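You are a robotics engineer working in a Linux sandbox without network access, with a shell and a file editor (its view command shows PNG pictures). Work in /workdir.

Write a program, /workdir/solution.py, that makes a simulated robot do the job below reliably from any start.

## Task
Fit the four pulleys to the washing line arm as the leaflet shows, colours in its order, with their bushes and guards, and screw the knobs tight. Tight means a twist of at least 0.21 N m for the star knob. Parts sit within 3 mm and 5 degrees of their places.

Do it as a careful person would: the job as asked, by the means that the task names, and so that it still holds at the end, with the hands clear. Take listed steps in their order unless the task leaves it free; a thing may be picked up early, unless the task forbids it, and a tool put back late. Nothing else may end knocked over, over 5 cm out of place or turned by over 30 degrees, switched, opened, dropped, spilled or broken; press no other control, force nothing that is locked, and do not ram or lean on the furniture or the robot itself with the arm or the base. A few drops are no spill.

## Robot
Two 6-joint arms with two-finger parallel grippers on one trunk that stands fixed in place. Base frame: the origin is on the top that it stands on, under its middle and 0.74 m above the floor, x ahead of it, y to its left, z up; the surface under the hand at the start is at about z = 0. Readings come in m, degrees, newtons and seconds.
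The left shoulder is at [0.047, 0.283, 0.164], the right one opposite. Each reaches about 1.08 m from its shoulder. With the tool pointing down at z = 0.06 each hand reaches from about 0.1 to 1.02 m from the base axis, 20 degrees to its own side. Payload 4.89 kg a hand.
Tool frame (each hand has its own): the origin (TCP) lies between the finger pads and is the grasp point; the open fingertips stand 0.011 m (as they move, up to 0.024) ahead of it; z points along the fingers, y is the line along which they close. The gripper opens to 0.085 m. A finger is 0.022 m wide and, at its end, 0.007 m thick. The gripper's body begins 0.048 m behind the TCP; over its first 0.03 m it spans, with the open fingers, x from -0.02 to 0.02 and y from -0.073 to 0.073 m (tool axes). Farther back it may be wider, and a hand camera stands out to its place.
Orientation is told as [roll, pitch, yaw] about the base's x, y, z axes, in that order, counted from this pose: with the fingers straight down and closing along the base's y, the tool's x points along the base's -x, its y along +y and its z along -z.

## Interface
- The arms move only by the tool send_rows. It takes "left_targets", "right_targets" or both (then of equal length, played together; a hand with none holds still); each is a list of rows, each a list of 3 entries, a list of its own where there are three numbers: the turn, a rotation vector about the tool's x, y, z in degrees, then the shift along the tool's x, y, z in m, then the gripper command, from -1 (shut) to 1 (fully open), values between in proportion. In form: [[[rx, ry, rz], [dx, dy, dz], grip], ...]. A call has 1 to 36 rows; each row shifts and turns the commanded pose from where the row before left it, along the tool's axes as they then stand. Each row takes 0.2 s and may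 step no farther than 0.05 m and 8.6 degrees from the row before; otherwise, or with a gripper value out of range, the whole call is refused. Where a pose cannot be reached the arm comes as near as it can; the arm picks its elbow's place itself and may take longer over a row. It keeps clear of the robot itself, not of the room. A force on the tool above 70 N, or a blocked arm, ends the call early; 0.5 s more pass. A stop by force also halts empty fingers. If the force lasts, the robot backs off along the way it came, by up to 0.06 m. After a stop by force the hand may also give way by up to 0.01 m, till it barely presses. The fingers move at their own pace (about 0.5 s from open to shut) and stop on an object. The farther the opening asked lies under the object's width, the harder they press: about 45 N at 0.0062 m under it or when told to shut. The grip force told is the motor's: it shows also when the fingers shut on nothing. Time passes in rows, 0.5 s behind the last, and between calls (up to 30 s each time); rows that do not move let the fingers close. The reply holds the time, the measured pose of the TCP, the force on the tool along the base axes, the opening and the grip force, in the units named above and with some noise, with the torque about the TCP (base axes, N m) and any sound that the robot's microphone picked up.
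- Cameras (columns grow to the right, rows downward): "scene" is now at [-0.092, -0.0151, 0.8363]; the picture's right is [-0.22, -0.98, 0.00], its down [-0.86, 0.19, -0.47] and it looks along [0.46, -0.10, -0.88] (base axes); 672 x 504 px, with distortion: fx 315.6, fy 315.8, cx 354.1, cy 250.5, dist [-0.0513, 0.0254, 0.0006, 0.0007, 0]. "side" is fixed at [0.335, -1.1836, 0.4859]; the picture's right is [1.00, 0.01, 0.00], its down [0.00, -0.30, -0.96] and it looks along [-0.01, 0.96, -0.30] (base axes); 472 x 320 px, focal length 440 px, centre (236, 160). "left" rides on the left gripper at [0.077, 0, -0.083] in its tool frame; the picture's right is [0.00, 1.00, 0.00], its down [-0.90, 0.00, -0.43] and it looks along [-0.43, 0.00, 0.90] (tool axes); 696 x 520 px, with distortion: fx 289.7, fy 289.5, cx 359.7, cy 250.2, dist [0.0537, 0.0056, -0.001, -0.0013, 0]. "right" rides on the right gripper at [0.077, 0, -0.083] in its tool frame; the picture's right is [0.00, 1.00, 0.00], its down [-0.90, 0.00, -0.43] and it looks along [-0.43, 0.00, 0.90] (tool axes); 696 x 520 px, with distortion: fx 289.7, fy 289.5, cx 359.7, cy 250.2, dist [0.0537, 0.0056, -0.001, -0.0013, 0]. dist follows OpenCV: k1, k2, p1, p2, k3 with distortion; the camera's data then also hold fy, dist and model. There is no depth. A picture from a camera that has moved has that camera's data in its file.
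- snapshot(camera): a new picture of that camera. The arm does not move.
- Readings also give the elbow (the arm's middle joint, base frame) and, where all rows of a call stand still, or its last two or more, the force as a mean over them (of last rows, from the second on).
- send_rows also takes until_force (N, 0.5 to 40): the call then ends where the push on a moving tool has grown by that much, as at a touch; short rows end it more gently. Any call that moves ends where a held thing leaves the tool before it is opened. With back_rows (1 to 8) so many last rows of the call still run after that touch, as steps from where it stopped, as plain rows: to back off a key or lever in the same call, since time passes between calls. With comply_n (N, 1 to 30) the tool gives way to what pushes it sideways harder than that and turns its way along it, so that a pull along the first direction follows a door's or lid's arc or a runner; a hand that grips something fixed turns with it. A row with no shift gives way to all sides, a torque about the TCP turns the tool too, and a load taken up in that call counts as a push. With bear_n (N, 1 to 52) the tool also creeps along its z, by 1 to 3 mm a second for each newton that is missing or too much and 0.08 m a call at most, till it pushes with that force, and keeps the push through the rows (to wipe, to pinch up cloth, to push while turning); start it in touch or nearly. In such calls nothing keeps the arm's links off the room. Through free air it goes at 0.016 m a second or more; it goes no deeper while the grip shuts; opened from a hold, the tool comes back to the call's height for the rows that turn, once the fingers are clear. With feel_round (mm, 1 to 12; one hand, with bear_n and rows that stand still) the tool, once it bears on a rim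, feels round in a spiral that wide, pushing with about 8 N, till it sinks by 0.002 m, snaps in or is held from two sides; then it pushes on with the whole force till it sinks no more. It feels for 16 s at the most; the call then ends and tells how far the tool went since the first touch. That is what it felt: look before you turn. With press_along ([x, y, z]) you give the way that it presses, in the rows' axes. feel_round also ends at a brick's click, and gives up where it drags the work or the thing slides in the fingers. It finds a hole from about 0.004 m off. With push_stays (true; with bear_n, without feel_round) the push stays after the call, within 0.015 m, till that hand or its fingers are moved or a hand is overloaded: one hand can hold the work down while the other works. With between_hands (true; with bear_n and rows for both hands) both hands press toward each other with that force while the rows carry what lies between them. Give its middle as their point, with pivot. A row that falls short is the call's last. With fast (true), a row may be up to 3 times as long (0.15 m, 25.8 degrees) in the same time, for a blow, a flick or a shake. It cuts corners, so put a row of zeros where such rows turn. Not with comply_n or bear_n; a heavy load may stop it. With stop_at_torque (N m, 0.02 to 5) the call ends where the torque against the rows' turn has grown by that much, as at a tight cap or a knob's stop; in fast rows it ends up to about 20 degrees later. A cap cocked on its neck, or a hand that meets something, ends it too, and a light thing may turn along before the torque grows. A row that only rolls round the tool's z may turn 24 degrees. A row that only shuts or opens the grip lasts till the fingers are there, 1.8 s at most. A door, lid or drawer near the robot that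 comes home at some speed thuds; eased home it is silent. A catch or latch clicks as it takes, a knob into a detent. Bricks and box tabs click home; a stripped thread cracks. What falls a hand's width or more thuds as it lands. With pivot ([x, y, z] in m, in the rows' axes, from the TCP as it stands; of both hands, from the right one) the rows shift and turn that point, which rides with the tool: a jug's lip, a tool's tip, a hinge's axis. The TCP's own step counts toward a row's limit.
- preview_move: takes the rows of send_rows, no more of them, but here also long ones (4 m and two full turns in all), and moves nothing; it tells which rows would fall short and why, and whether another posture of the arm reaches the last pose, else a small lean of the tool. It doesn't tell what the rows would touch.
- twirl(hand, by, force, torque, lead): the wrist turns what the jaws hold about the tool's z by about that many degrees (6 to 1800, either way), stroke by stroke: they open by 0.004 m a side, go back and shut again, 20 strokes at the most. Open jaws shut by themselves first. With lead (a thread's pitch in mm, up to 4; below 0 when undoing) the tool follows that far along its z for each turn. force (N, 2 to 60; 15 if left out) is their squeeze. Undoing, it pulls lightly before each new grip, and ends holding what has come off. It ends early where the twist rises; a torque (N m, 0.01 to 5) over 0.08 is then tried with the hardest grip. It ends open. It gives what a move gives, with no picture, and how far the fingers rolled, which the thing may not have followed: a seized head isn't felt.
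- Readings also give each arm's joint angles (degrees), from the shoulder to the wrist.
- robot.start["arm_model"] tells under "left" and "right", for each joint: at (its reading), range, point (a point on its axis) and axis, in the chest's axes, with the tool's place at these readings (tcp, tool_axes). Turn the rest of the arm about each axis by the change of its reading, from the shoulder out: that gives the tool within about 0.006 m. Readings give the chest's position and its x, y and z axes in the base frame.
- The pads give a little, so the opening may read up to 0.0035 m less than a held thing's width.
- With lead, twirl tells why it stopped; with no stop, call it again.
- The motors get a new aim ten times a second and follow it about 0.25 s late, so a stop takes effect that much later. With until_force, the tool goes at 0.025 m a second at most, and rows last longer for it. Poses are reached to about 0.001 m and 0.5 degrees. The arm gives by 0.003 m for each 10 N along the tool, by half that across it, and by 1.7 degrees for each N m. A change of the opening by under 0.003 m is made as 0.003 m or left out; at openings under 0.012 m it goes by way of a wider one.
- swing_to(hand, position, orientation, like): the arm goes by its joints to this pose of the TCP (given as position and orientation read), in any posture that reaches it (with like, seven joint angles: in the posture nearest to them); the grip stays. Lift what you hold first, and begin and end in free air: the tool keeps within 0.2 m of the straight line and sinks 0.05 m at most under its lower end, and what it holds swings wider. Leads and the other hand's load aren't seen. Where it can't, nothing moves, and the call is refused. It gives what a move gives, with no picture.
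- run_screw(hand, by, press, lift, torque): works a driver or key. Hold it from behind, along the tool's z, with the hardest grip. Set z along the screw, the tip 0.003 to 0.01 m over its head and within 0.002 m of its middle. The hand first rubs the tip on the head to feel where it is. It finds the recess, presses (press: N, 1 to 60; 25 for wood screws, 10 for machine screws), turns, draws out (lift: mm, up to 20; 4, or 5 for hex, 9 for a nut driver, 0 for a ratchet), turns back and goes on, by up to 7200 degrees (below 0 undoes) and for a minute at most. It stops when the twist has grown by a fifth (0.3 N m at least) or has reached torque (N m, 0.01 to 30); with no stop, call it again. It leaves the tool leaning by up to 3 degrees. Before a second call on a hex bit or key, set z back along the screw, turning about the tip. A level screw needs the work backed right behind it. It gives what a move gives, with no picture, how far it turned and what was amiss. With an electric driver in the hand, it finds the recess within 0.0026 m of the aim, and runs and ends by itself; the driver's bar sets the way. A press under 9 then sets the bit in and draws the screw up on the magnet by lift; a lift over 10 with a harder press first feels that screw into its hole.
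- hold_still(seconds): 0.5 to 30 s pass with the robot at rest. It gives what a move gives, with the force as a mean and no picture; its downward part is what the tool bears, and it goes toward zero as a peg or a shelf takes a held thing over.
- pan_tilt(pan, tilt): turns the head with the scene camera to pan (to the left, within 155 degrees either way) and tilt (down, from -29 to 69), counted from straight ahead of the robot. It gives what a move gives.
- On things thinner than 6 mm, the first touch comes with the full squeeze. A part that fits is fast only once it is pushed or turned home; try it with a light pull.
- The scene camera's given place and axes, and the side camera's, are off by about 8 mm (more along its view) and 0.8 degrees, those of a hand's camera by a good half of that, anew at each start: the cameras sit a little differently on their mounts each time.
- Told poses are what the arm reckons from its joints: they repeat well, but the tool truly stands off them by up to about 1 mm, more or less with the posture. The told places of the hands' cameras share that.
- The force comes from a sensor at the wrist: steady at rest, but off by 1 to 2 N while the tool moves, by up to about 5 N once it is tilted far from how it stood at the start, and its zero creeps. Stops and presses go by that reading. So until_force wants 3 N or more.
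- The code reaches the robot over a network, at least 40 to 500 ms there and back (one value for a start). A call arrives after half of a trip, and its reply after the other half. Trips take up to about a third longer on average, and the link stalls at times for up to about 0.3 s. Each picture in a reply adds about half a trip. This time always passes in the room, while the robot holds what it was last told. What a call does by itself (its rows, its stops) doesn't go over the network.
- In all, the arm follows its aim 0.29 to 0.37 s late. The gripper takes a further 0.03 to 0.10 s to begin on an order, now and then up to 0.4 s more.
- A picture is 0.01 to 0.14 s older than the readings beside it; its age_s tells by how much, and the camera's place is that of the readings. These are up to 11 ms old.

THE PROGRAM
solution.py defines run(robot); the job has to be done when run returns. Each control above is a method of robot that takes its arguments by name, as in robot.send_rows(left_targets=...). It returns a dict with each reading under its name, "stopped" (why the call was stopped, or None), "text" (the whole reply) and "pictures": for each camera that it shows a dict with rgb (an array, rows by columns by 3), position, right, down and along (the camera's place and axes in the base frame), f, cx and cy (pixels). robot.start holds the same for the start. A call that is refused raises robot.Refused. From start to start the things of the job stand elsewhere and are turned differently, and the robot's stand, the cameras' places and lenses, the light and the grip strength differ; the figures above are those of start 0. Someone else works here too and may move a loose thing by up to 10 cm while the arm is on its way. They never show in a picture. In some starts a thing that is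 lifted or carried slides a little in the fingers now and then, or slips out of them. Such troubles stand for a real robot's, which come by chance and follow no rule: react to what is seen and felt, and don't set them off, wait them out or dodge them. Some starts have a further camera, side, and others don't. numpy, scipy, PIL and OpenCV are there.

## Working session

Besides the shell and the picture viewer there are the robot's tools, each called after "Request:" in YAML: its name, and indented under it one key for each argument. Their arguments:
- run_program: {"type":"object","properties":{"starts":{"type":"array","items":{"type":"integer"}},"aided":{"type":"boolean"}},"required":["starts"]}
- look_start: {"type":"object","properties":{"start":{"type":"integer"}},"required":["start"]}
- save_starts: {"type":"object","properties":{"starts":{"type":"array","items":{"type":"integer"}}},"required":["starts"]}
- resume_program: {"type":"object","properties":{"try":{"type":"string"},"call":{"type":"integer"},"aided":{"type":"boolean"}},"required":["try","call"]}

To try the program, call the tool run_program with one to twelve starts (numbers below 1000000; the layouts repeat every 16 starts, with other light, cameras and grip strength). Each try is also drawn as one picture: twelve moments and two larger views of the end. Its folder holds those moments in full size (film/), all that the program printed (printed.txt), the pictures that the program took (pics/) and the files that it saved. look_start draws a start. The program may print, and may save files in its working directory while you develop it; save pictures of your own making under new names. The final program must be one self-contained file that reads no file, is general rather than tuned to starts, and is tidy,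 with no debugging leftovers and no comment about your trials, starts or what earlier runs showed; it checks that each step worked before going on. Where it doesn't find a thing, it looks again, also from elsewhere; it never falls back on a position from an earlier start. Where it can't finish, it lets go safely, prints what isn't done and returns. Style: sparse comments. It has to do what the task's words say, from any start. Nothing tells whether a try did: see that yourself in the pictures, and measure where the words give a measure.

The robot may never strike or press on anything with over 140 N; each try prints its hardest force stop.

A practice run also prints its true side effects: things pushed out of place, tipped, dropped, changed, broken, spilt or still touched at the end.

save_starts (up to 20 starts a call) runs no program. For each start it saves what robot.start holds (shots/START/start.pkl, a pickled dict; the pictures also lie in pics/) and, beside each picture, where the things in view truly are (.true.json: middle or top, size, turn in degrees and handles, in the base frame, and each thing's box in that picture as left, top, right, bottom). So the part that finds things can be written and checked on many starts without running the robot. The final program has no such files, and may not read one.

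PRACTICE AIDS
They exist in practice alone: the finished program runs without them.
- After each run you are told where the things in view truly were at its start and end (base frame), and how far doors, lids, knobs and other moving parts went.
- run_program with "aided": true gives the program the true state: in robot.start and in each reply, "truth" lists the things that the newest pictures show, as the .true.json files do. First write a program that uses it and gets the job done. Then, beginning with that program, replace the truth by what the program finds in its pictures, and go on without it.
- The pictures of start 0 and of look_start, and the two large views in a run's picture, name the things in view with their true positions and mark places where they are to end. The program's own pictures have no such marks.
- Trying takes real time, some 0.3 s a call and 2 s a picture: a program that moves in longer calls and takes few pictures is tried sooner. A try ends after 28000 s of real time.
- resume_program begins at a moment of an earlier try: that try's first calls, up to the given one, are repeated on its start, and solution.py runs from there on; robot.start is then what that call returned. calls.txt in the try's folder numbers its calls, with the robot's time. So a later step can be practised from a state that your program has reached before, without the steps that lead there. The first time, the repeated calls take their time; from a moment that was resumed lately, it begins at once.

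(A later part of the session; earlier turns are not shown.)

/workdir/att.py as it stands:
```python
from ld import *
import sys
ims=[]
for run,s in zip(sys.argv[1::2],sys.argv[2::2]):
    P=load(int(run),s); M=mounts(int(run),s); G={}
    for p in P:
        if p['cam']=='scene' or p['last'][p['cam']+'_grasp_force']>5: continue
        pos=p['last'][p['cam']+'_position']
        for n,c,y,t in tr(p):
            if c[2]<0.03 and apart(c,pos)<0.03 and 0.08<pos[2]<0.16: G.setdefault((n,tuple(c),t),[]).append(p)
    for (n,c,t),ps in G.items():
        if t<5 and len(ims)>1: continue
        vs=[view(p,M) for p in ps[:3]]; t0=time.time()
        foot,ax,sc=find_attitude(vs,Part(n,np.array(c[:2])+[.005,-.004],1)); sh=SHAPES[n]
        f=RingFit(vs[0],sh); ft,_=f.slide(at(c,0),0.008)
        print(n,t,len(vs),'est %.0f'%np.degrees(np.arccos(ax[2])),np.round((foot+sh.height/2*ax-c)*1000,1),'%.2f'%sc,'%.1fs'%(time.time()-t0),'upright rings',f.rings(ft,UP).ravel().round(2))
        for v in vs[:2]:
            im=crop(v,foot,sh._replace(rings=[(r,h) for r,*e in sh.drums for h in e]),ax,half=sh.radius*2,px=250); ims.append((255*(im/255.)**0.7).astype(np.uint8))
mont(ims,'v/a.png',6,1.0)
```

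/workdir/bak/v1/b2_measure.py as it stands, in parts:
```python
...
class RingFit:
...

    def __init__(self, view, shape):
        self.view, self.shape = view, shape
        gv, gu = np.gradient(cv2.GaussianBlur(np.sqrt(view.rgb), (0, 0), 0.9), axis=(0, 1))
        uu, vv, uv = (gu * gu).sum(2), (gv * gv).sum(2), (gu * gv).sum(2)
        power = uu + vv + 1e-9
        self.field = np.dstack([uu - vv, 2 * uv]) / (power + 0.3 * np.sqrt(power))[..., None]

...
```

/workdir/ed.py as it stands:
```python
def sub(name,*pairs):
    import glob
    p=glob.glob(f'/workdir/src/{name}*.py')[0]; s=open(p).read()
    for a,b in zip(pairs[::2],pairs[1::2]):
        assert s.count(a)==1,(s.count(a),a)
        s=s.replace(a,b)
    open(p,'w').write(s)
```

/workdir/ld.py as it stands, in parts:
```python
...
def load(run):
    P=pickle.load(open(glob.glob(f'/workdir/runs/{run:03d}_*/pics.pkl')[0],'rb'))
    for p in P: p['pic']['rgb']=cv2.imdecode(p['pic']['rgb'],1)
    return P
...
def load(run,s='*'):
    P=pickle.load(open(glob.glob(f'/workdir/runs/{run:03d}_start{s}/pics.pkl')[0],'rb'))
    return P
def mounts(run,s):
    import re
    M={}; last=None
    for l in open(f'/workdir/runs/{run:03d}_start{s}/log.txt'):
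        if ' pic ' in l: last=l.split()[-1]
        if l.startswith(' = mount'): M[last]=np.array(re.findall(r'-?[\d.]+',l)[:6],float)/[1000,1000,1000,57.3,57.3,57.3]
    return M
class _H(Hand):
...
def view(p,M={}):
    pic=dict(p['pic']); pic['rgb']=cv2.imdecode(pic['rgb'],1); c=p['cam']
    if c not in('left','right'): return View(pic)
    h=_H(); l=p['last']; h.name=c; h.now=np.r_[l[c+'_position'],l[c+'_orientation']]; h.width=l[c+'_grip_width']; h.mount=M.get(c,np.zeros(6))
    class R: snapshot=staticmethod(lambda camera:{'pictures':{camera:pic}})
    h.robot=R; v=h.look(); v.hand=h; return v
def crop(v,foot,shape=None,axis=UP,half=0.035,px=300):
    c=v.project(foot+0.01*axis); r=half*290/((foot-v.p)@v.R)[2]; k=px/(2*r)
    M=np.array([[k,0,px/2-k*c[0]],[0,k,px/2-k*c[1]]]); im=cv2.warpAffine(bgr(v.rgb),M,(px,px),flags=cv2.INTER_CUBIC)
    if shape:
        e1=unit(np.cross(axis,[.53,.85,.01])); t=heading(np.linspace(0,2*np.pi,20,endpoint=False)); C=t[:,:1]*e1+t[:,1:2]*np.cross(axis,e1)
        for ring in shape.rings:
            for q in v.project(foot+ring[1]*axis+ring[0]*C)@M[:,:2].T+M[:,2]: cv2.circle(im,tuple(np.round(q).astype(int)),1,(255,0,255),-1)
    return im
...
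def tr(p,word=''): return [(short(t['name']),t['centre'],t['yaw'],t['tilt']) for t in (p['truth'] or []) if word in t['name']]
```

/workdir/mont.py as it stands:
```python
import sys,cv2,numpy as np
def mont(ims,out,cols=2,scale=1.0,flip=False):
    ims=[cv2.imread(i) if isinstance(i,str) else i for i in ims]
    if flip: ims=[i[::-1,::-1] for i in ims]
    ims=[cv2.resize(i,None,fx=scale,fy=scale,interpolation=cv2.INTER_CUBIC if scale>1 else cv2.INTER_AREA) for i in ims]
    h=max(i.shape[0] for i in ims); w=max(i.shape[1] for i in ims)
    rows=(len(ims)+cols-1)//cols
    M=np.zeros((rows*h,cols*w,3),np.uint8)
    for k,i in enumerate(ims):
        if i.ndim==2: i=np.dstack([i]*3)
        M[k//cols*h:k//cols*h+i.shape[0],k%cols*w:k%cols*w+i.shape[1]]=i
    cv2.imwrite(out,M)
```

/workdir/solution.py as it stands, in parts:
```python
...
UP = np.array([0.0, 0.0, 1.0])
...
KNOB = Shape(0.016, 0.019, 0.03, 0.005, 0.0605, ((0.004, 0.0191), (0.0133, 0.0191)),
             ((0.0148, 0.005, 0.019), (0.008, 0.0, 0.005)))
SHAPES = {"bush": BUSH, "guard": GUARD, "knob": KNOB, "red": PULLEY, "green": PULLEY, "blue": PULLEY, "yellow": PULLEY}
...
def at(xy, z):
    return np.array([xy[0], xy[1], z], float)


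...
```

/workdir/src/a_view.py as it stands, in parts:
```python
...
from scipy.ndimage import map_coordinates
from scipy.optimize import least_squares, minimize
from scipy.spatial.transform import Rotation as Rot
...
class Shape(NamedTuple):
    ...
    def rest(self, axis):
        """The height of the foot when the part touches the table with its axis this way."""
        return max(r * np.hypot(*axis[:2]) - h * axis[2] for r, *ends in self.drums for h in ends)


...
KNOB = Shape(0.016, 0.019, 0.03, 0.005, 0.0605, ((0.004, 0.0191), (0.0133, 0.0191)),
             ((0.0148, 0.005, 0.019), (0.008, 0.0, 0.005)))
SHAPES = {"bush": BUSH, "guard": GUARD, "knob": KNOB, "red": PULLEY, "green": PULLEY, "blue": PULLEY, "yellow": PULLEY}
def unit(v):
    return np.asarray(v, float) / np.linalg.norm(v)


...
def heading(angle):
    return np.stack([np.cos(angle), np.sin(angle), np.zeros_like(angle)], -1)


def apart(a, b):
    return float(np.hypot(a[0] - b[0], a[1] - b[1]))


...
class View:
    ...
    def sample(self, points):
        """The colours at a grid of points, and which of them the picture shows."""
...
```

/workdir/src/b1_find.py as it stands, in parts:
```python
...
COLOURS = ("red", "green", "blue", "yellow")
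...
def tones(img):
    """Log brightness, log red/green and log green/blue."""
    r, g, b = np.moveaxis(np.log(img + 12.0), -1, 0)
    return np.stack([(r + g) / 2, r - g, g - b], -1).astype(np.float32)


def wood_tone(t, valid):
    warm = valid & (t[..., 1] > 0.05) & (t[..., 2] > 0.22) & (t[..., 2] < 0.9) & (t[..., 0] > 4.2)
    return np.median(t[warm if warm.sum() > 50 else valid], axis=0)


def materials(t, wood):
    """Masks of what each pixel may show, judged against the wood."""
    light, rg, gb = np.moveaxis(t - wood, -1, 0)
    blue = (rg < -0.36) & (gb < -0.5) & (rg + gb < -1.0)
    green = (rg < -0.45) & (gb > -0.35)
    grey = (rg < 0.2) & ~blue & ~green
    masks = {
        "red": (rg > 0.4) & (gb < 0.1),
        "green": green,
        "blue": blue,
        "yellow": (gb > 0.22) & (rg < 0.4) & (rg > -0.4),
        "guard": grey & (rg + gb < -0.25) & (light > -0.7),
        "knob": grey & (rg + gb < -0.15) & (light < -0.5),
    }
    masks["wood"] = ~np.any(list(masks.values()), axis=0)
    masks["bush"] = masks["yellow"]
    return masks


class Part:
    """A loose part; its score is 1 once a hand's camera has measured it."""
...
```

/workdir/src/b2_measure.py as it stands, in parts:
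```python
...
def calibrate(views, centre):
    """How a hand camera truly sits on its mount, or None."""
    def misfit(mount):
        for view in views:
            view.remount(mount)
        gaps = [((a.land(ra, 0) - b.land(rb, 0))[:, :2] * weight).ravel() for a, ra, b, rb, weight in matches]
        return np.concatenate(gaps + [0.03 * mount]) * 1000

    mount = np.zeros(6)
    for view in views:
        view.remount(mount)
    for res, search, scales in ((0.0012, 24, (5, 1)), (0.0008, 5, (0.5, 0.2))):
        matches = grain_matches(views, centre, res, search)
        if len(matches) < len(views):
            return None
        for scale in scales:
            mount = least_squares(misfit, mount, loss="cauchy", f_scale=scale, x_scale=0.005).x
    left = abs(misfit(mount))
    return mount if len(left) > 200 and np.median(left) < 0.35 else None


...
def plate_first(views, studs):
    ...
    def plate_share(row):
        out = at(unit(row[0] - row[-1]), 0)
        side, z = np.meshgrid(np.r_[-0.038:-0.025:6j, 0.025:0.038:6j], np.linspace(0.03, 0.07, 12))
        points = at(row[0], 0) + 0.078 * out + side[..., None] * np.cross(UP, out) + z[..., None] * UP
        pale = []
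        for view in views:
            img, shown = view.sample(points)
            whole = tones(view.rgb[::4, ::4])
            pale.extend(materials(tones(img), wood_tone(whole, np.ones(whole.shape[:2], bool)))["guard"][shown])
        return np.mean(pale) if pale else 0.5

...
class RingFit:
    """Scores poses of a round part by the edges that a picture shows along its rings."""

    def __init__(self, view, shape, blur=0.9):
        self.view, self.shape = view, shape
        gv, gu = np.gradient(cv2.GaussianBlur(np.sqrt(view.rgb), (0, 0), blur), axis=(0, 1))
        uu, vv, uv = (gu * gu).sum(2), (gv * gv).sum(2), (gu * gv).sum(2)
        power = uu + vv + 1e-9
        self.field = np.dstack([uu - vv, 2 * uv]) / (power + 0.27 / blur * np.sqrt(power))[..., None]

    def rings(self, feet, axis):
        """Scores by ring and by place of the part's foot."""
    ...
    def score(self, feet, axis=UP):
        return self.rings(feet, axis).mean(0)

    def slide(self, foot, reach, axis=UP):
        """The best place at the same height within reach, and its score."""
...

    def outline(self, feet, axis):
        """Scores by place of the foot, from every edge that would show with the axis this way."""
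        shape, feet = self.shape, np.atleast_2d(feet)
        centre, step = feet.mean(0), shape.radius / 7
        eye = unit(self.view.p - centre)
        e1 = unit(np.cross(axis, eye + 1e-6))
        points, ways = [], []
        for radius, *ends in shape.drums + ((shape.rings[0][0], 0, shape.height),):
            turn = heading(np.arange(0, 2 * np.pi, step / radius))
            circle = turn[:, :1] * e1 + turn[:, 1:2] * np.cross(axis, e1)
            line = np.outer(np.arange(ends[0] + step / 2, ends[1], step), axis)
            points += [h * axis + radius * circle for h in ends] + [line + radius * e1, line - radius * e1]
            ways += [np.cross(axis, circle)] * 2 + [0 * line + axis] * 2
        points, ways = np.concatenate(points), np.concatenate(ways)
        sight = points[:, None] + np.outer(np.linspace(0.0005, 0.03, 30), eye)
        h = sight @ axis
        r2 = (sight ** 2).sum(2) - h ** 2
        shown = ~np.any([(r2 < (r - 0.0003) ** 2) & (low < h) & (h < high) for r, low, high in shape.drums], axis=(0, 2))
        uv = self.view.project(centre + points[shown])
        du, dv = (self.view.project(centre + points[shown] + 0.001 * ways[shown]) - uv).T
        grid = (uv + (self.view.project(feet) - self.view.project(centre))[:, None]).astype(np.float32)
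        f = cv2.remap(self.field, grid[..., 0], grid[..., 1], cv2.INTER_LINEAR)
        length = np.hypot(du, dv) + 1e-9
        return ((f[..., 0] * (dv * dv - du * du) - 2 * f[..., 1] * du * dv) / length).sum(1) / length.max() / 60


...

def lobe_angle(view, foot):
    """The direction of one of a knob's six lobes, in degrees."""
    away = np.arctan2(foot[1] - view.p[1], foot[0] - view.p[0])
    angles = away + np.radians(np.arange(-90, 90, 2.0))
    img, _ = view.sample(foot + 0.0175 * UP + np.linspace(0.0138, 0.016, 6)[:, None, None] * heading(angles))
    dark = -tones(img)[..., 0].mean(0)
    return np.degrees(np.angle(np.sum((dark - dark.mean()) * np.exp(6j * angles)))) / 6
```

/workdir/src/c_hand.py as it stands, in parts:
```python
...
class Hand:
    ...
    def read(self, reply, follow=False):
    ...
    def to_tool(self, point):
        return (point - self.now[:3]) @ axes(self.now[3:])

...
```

View /workdir/v/a.png

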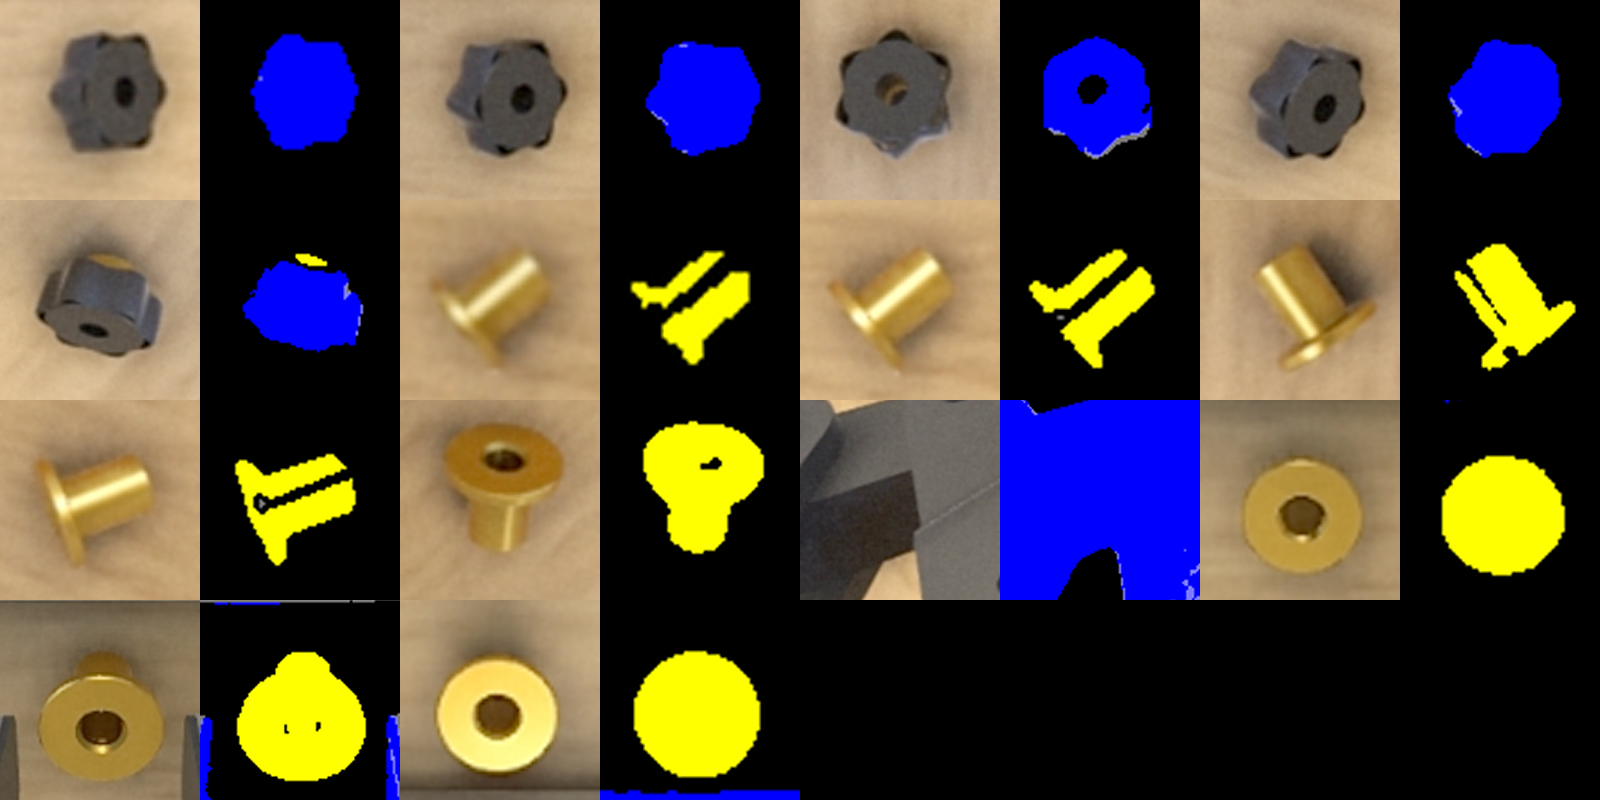

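```bash
cd /workdir && mkdir -p bak/v2 && cp src/*.py bak/v2/ && python - <<'E'
import re
from ed import sub
p='src/b2_measure.py'; s=open(p).read()
a=s.index('    def outline(self'); b=s.index('def lobe_angle')
s=s[:a].rstrip()+'''


class Silhouette:
    """Scores poses of a part near a point by the patch that its colours cover in a picture."""

    def __init__(self, view, name, middle):
        self.shape, self.eye = SHAPES[name], view.p - middle
        self.res = (self.shape.radius + 0.024) / 50
        across = unit(np.cross(self.eye, view.R[:, 1]))
        self.plane = np.array([across, np.cross(unit(self.eye), across)])
        points = middle + self.res * np.dstack(np.mgrid[-50:51, -50:51]) @ self.plane
        self.rays = points - view.p
        img, shown = view.sample(points)
        masks = materials(tones(img), wood_in(view))
        self.signs = [np.where(shown, 2 * closed(masks[m], 0.004 / self.res) - 1, 0).astype(np.float32)
                      for m in (name, "bush" if self.shape is KNOB else name)]  # a knob's collar is brass

    def cover(self, axis):
        """For each drum of the part, the rays that meet it first."""
        h, dh = self.eye @ axis, self.rays @ axis + 1e-12
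        q, dq = self.eye - h * axis, self.rays - dh[..., None] * axis
        pace = (dq * dq).sum(-1) + 1e-12
        nearest = -(dq @ q) / pace
        entries = []
        for radius, *ends in self.shape.drums:
            half = np.sqrt(np.maximum((radius ** 2 - q @ q) / pace + nearest ** 2, 0))
            a, b = [(end - self.shape.height / 2 - h) / dh for end in ends]
            enter, leave = np.maximum(nearest - half, np.minimum(a, b)), np.minimum(nearest + half, np.maximum(a, b))
            entries.append(np.where(enter < leave, enter, np.inf))
        return [(entry == np.min(entries, axis=0)) & (entry < np.inf) for entry in entries]

    def scores(self, ways, shifts):
        """Scores by direction of the axis and by shift of the middle."""
        seen = (shifts @ self.plane.T) / (1 - shifts @ self.eye / (self.eye @ self.eye))[:, None]
        i, j = (50 + seen.T[:, None] / self.res).astype(np.float32)
        maps = (sum(cv2.filter2D(sign, -1, patch.astype(np.float32), borderType=cv2.BORDER_CONSTANT)
                    for sign, patch in zip(self.signs, self.cover(axis))) for axis in ways)
        return np.array([cv2.remap(m, j, i, cv2.INTER_CUBIC)[0] for m in maps]) * (self.res / self.shape.radius) ** 2 / np.pi


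def find_attitude(views, part):
    """Foot, axis and score of a part that may lie any way up, on the table or on something else."""
    shape, middle, axis = part.shape, at(part.xy, 0.025), UP
    for reach, count, spread in ((0.022, 200, 180), (0.004, 3000, 24)):
        z = np.linspace(-1, 1, count)[:, None]
        ways = np.sqrt(1 - z * z) * heading(2.39996 * np.arange(count)) + z * UP
        ways = ways[ways @ axis >= np.cos(np.radians(spread))]
        shifts = reach * np.mgrid[-1:1:21j, -1:1:21j, -1:1:21j].reshape(3, -1).T
        scores = np.mean([Silhouette(view, part.name, middle).scores(ways, shifts) for view in views], axis=0)
        lift = middle[2] + shifts[:, 2] - np.array([[shape.rest(w) + shape.height / 2 * w[2]] for w in ways])
        likely = 0.005 * ways[:, 2:] - 10 * (abs(lift.clip(None, 0.004)) - 0.001).clip(0)
        way, shift = np.unravel_index((scores + likely).argmax(), scores.shape)
        middle, axis = middle + shifts[shift], ways[way]
    return middle - shape.height / 2 * axis, axis, float(scores[way, shift])


'''+s[b:]
open(p,'w').write(s)
sub('b2_','''            whole = tones(view.rgb[::4, ::4])
            pale.extend(materials(tones(img), wood_tone(whole, np.ones(whole.shape[:2], bool)))["guard"][shown])''','''            pale.extend(materials(tones(img), wood_in(view))["guard"][shown])''',
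'''    def __init__(self, view, shape, blur=0.9):''','''    def __init__(self, view, shape):''','(0, 0), blur), axis','(0, 0), 0.9), axis','0.27 / blur * np','0.3 * np')
sub('b1_','''def materials(t, wood):''','''def wood_in(view):
    t = tones(view.rgb[::4, ::4])
    return wood_tone(t, np.ones(t.shape[:2], bool))


def closed(mask, size):
    disc = cv2.getStructuringElement(cv2.MORPH_ELLIPSE, (int(size) | 1,) * 2)
    return cv2.morphologyEx(mask.astype(np.float32), cv2.MORPH_CLOSE, disc)


def materials(t, wood):''')
sub('a_','least_squares, minimize','least_squares','((0.0148, 0.005, 0.019), (0.008, 0.0, 0.005))','((0.015, 0.005, 0.019), (0.009, 0.0, 0.005))')
E
sed -i 's/if t<5 and len(ims)>1: continue/if t<5 and len(ps)<2: continue/; s/ps\[:3\]/ps[-3:]/' att.py && python att.py 9 32 8 7
```

```text
knob 39 3 est 51 [-0.8 -0.6  0.6] 0.71 3.3s upright rings [0.53 0.37]
bush 106 3 est 107 [ 0.2  0.  -1.2] 0.74 3.1s upright rings [0.27 0.19 0.34]
bush 180 3 est 11 [-0.8  0.  16.6] 0.81 3.1s upright rings [0.81 0.38 0.28]
```

```bash
cd /workdir && cat > rs.py <<'E'
from ld import *
import sys
R={}
for run,s in zip(sys.argv[1::2],sys.argv[2::2]):
    P=load(int(run),s); M=mounts(int(run),s)
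    for p in P:
        if p['cam']=='scene' or p['last'][p['cam']+'_grasp_force']>5: continue
        pos=p['last'][p['cam']+'_position']; v=None
        for n,c,y,t in tr(p):
            if n in SHAPES and c[2]<0.02 and apart(c,pos)<0.07 and pos[2]<0.16:
                v=v or view(p,M)
                if np.hypot(*v.hand.to_tool(np.array(c))[:2])>0.025: continue
                f=RingFit(v,SHAPES[n]); ft,_=f.slide(at(c,0),0.008)
                R.setdefault(('pulley' if n in COLOURS else n,t if t>5 else 0,'low' if pos[2]<0.07 else 'hover'),[]).append(f.rings(ft,UP).ravel())
for k in sorted(R): r=np.array(R[k]); print(k,len(r),'min',r.min(0).round(2),'med',np.median(r,0).round(2),'max',r.max(0).round(2),'mean %.2f..%.2f'%(r.mean(1).min(),r.mean(1).max()))
E
python rs.py 8 0 8 9 8 7 9 32 9 25 9 4 7 0 7 9
```

```text
('bush', 0, 'hover') 53 min [0.51 0.44 0.57] med [0.87 0.65 0.63] max [0.89 0.71 0.76] mean 0.57..0.74
('bush', 0, 'low') 52 min [0.24 0.6  0.36] med [0.88 0.66 0.41] max [0.91 0.73 0.67] mean 0.47..0.70
('bush', 106, 'hover') 4 min [0.09 0.19 0.22] med [0.25 0.21 0.35] max [0.32 0.25 0.39] mean 0.23..0.27
('bush', 180, 'hover') 5 min [0.77 0.38 0.27] med [0.82 0.41 0.29] max [0.88 0.53 0.35] mean 0.49..0.59
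('bush', 180, 'low') 5 min [ 0.79  0.22 -0.08] med [ 0.82  0.26 -0.03] max [0.86 0.38 0.03] mean 0.33..0.39
('guard', 0, 'hover') 14 min [0.88 0.4  0.77] med [0.89 0.67 0.81] max [0.93 0.78 0.85] mean 0.69..0.83
('guard', 0, 'low') 13 min [0.71 0.46 0.54] med [0.87 0.62 0.67] max [0.9  0.74 0.71] mean 0.60..0.76
('knob', 0, 'hover') 12 min [0.42 0.45] med [0.71 0.53] max [0.9  0.66] mean 0.44..0.78
('knob', 0, 'low') 12 min [0.74 0.5 ] med [0.8  0.57] max [0.91 0.71] mean 0.62..0.81
('knob', 39, 'hover') 4 min [0.31 0.11] med [0.57 0.34] max [0.76 0.42] mean 0.35..0.53
('pulley', 0, 'hover') 11 min [0.8  0.56] med [0.85 0.77] max [0.89 0.82] mean 0.70..0.85
('pulley', 0, 'low') 9 min [0.76 0.53] med [0.83 0.69] max [0.86 0.71] mean 0.68..0.78
```

```bash
cd /workdir && python - <<'E'
from ed import sub
sub('b2_','at(part.xy, 0.025), UP','at(part.xy, 0.012), UP','for reach, count, spread in ((0.022, 200, 180), (0.004, 3000, 24)):','for reach, raised, count, spread in ((0.02, 0.016, 200, 180), (0.004, 0, 3000, 24)):',
'.reshape(3, -1).T\n        scores = np.mean','.reshape(3, -1).T + raised * UP\n        scores = np.mean')
E
python att.py 9 32 8 7; cat > t.py <<'E'
from ld import *
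P=load(9,32); M=mounts(9,32); vs=[view(P[i],M) for i in (17,18,19,20)]
c=np.array([.44,-.439,.013])
# true pose by rings
from scipy.optimize import minimize
fs=[RingFit(v,KNOB) for v in vs]
foot,ax,sc=find_attitude(vs[1:],Part('knob',c[:2],1)); az=np.arctan2(ax[1],ax[0]); ax=np.sin(.68)*heading(az)+np.cos(.68)*UP
r=minimize(lambda x:-sum(f.score(x[:3]-.0095*unit(x[3:]),unit(x[3:]))[0] for f in fs),np.r_[c,.01*ax],method='Nelder-Mead',options={'initial_simplex':np.r_[c,.01*ax]+.0007*np.eye(7,6,-1),'xatol':1e-5})
m,ax=r.x[:3],unit(r.x[3:]); print(m,np.degrees(np.arccos(ax[2])),r.fun/4)
for rad in (.0135,.014,.0145,.015):
    out=[]
    for low in (.002,.003,.004,.005,.006):
        SHAPES['knob']=KNOB=KNOB._replace(drums=((rad,low,.019),(.009,0,low))); import ld; ld.KNOB=KNOB
        out.append(np.mean([Silhouette(v,'knob',m).scores([ax],np.zeros((1,3))) for v in vs]))
    print(rad,np.round(out,3))
mont([(255*(crop(v,m-.0095*ax,KNOB._replace(rings=((.016,.004),(.0095,0),(.0133,.019))),ax,half=.024,px=350)/255.)**.6).astype(np.uint8) for v in vs],'v/a.png',4,1.0)
E
python t.py
```

```text
knob 39 3 est 48 [-0.6 -0.8  0.2] 0.74 3.2s upright rings [0.53 0.37]
bush 106 3 est 107 [ 0.2  0.  -1.2] 0.75 3.1s upright rings [0.27 0.19 0.34]
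bush 180 3 est 173 [0.2 0.  0.2] 0.92 3.1s upright rings [0.81 0.38 0.28]
[ 0.439 -0.439  0.012] 41.099158210693226 -0.5916311207485678
0.0135 [0.722 0.736 0.745 0.747 0.74 ]
0.014 [0.725 0.742 0.756 0.762 0.759]
0.0145 [0.707 0.727 0.745 0.757 0.761]
0.015 [0.679 0.7   0.72  0.741 0.75 ]
```

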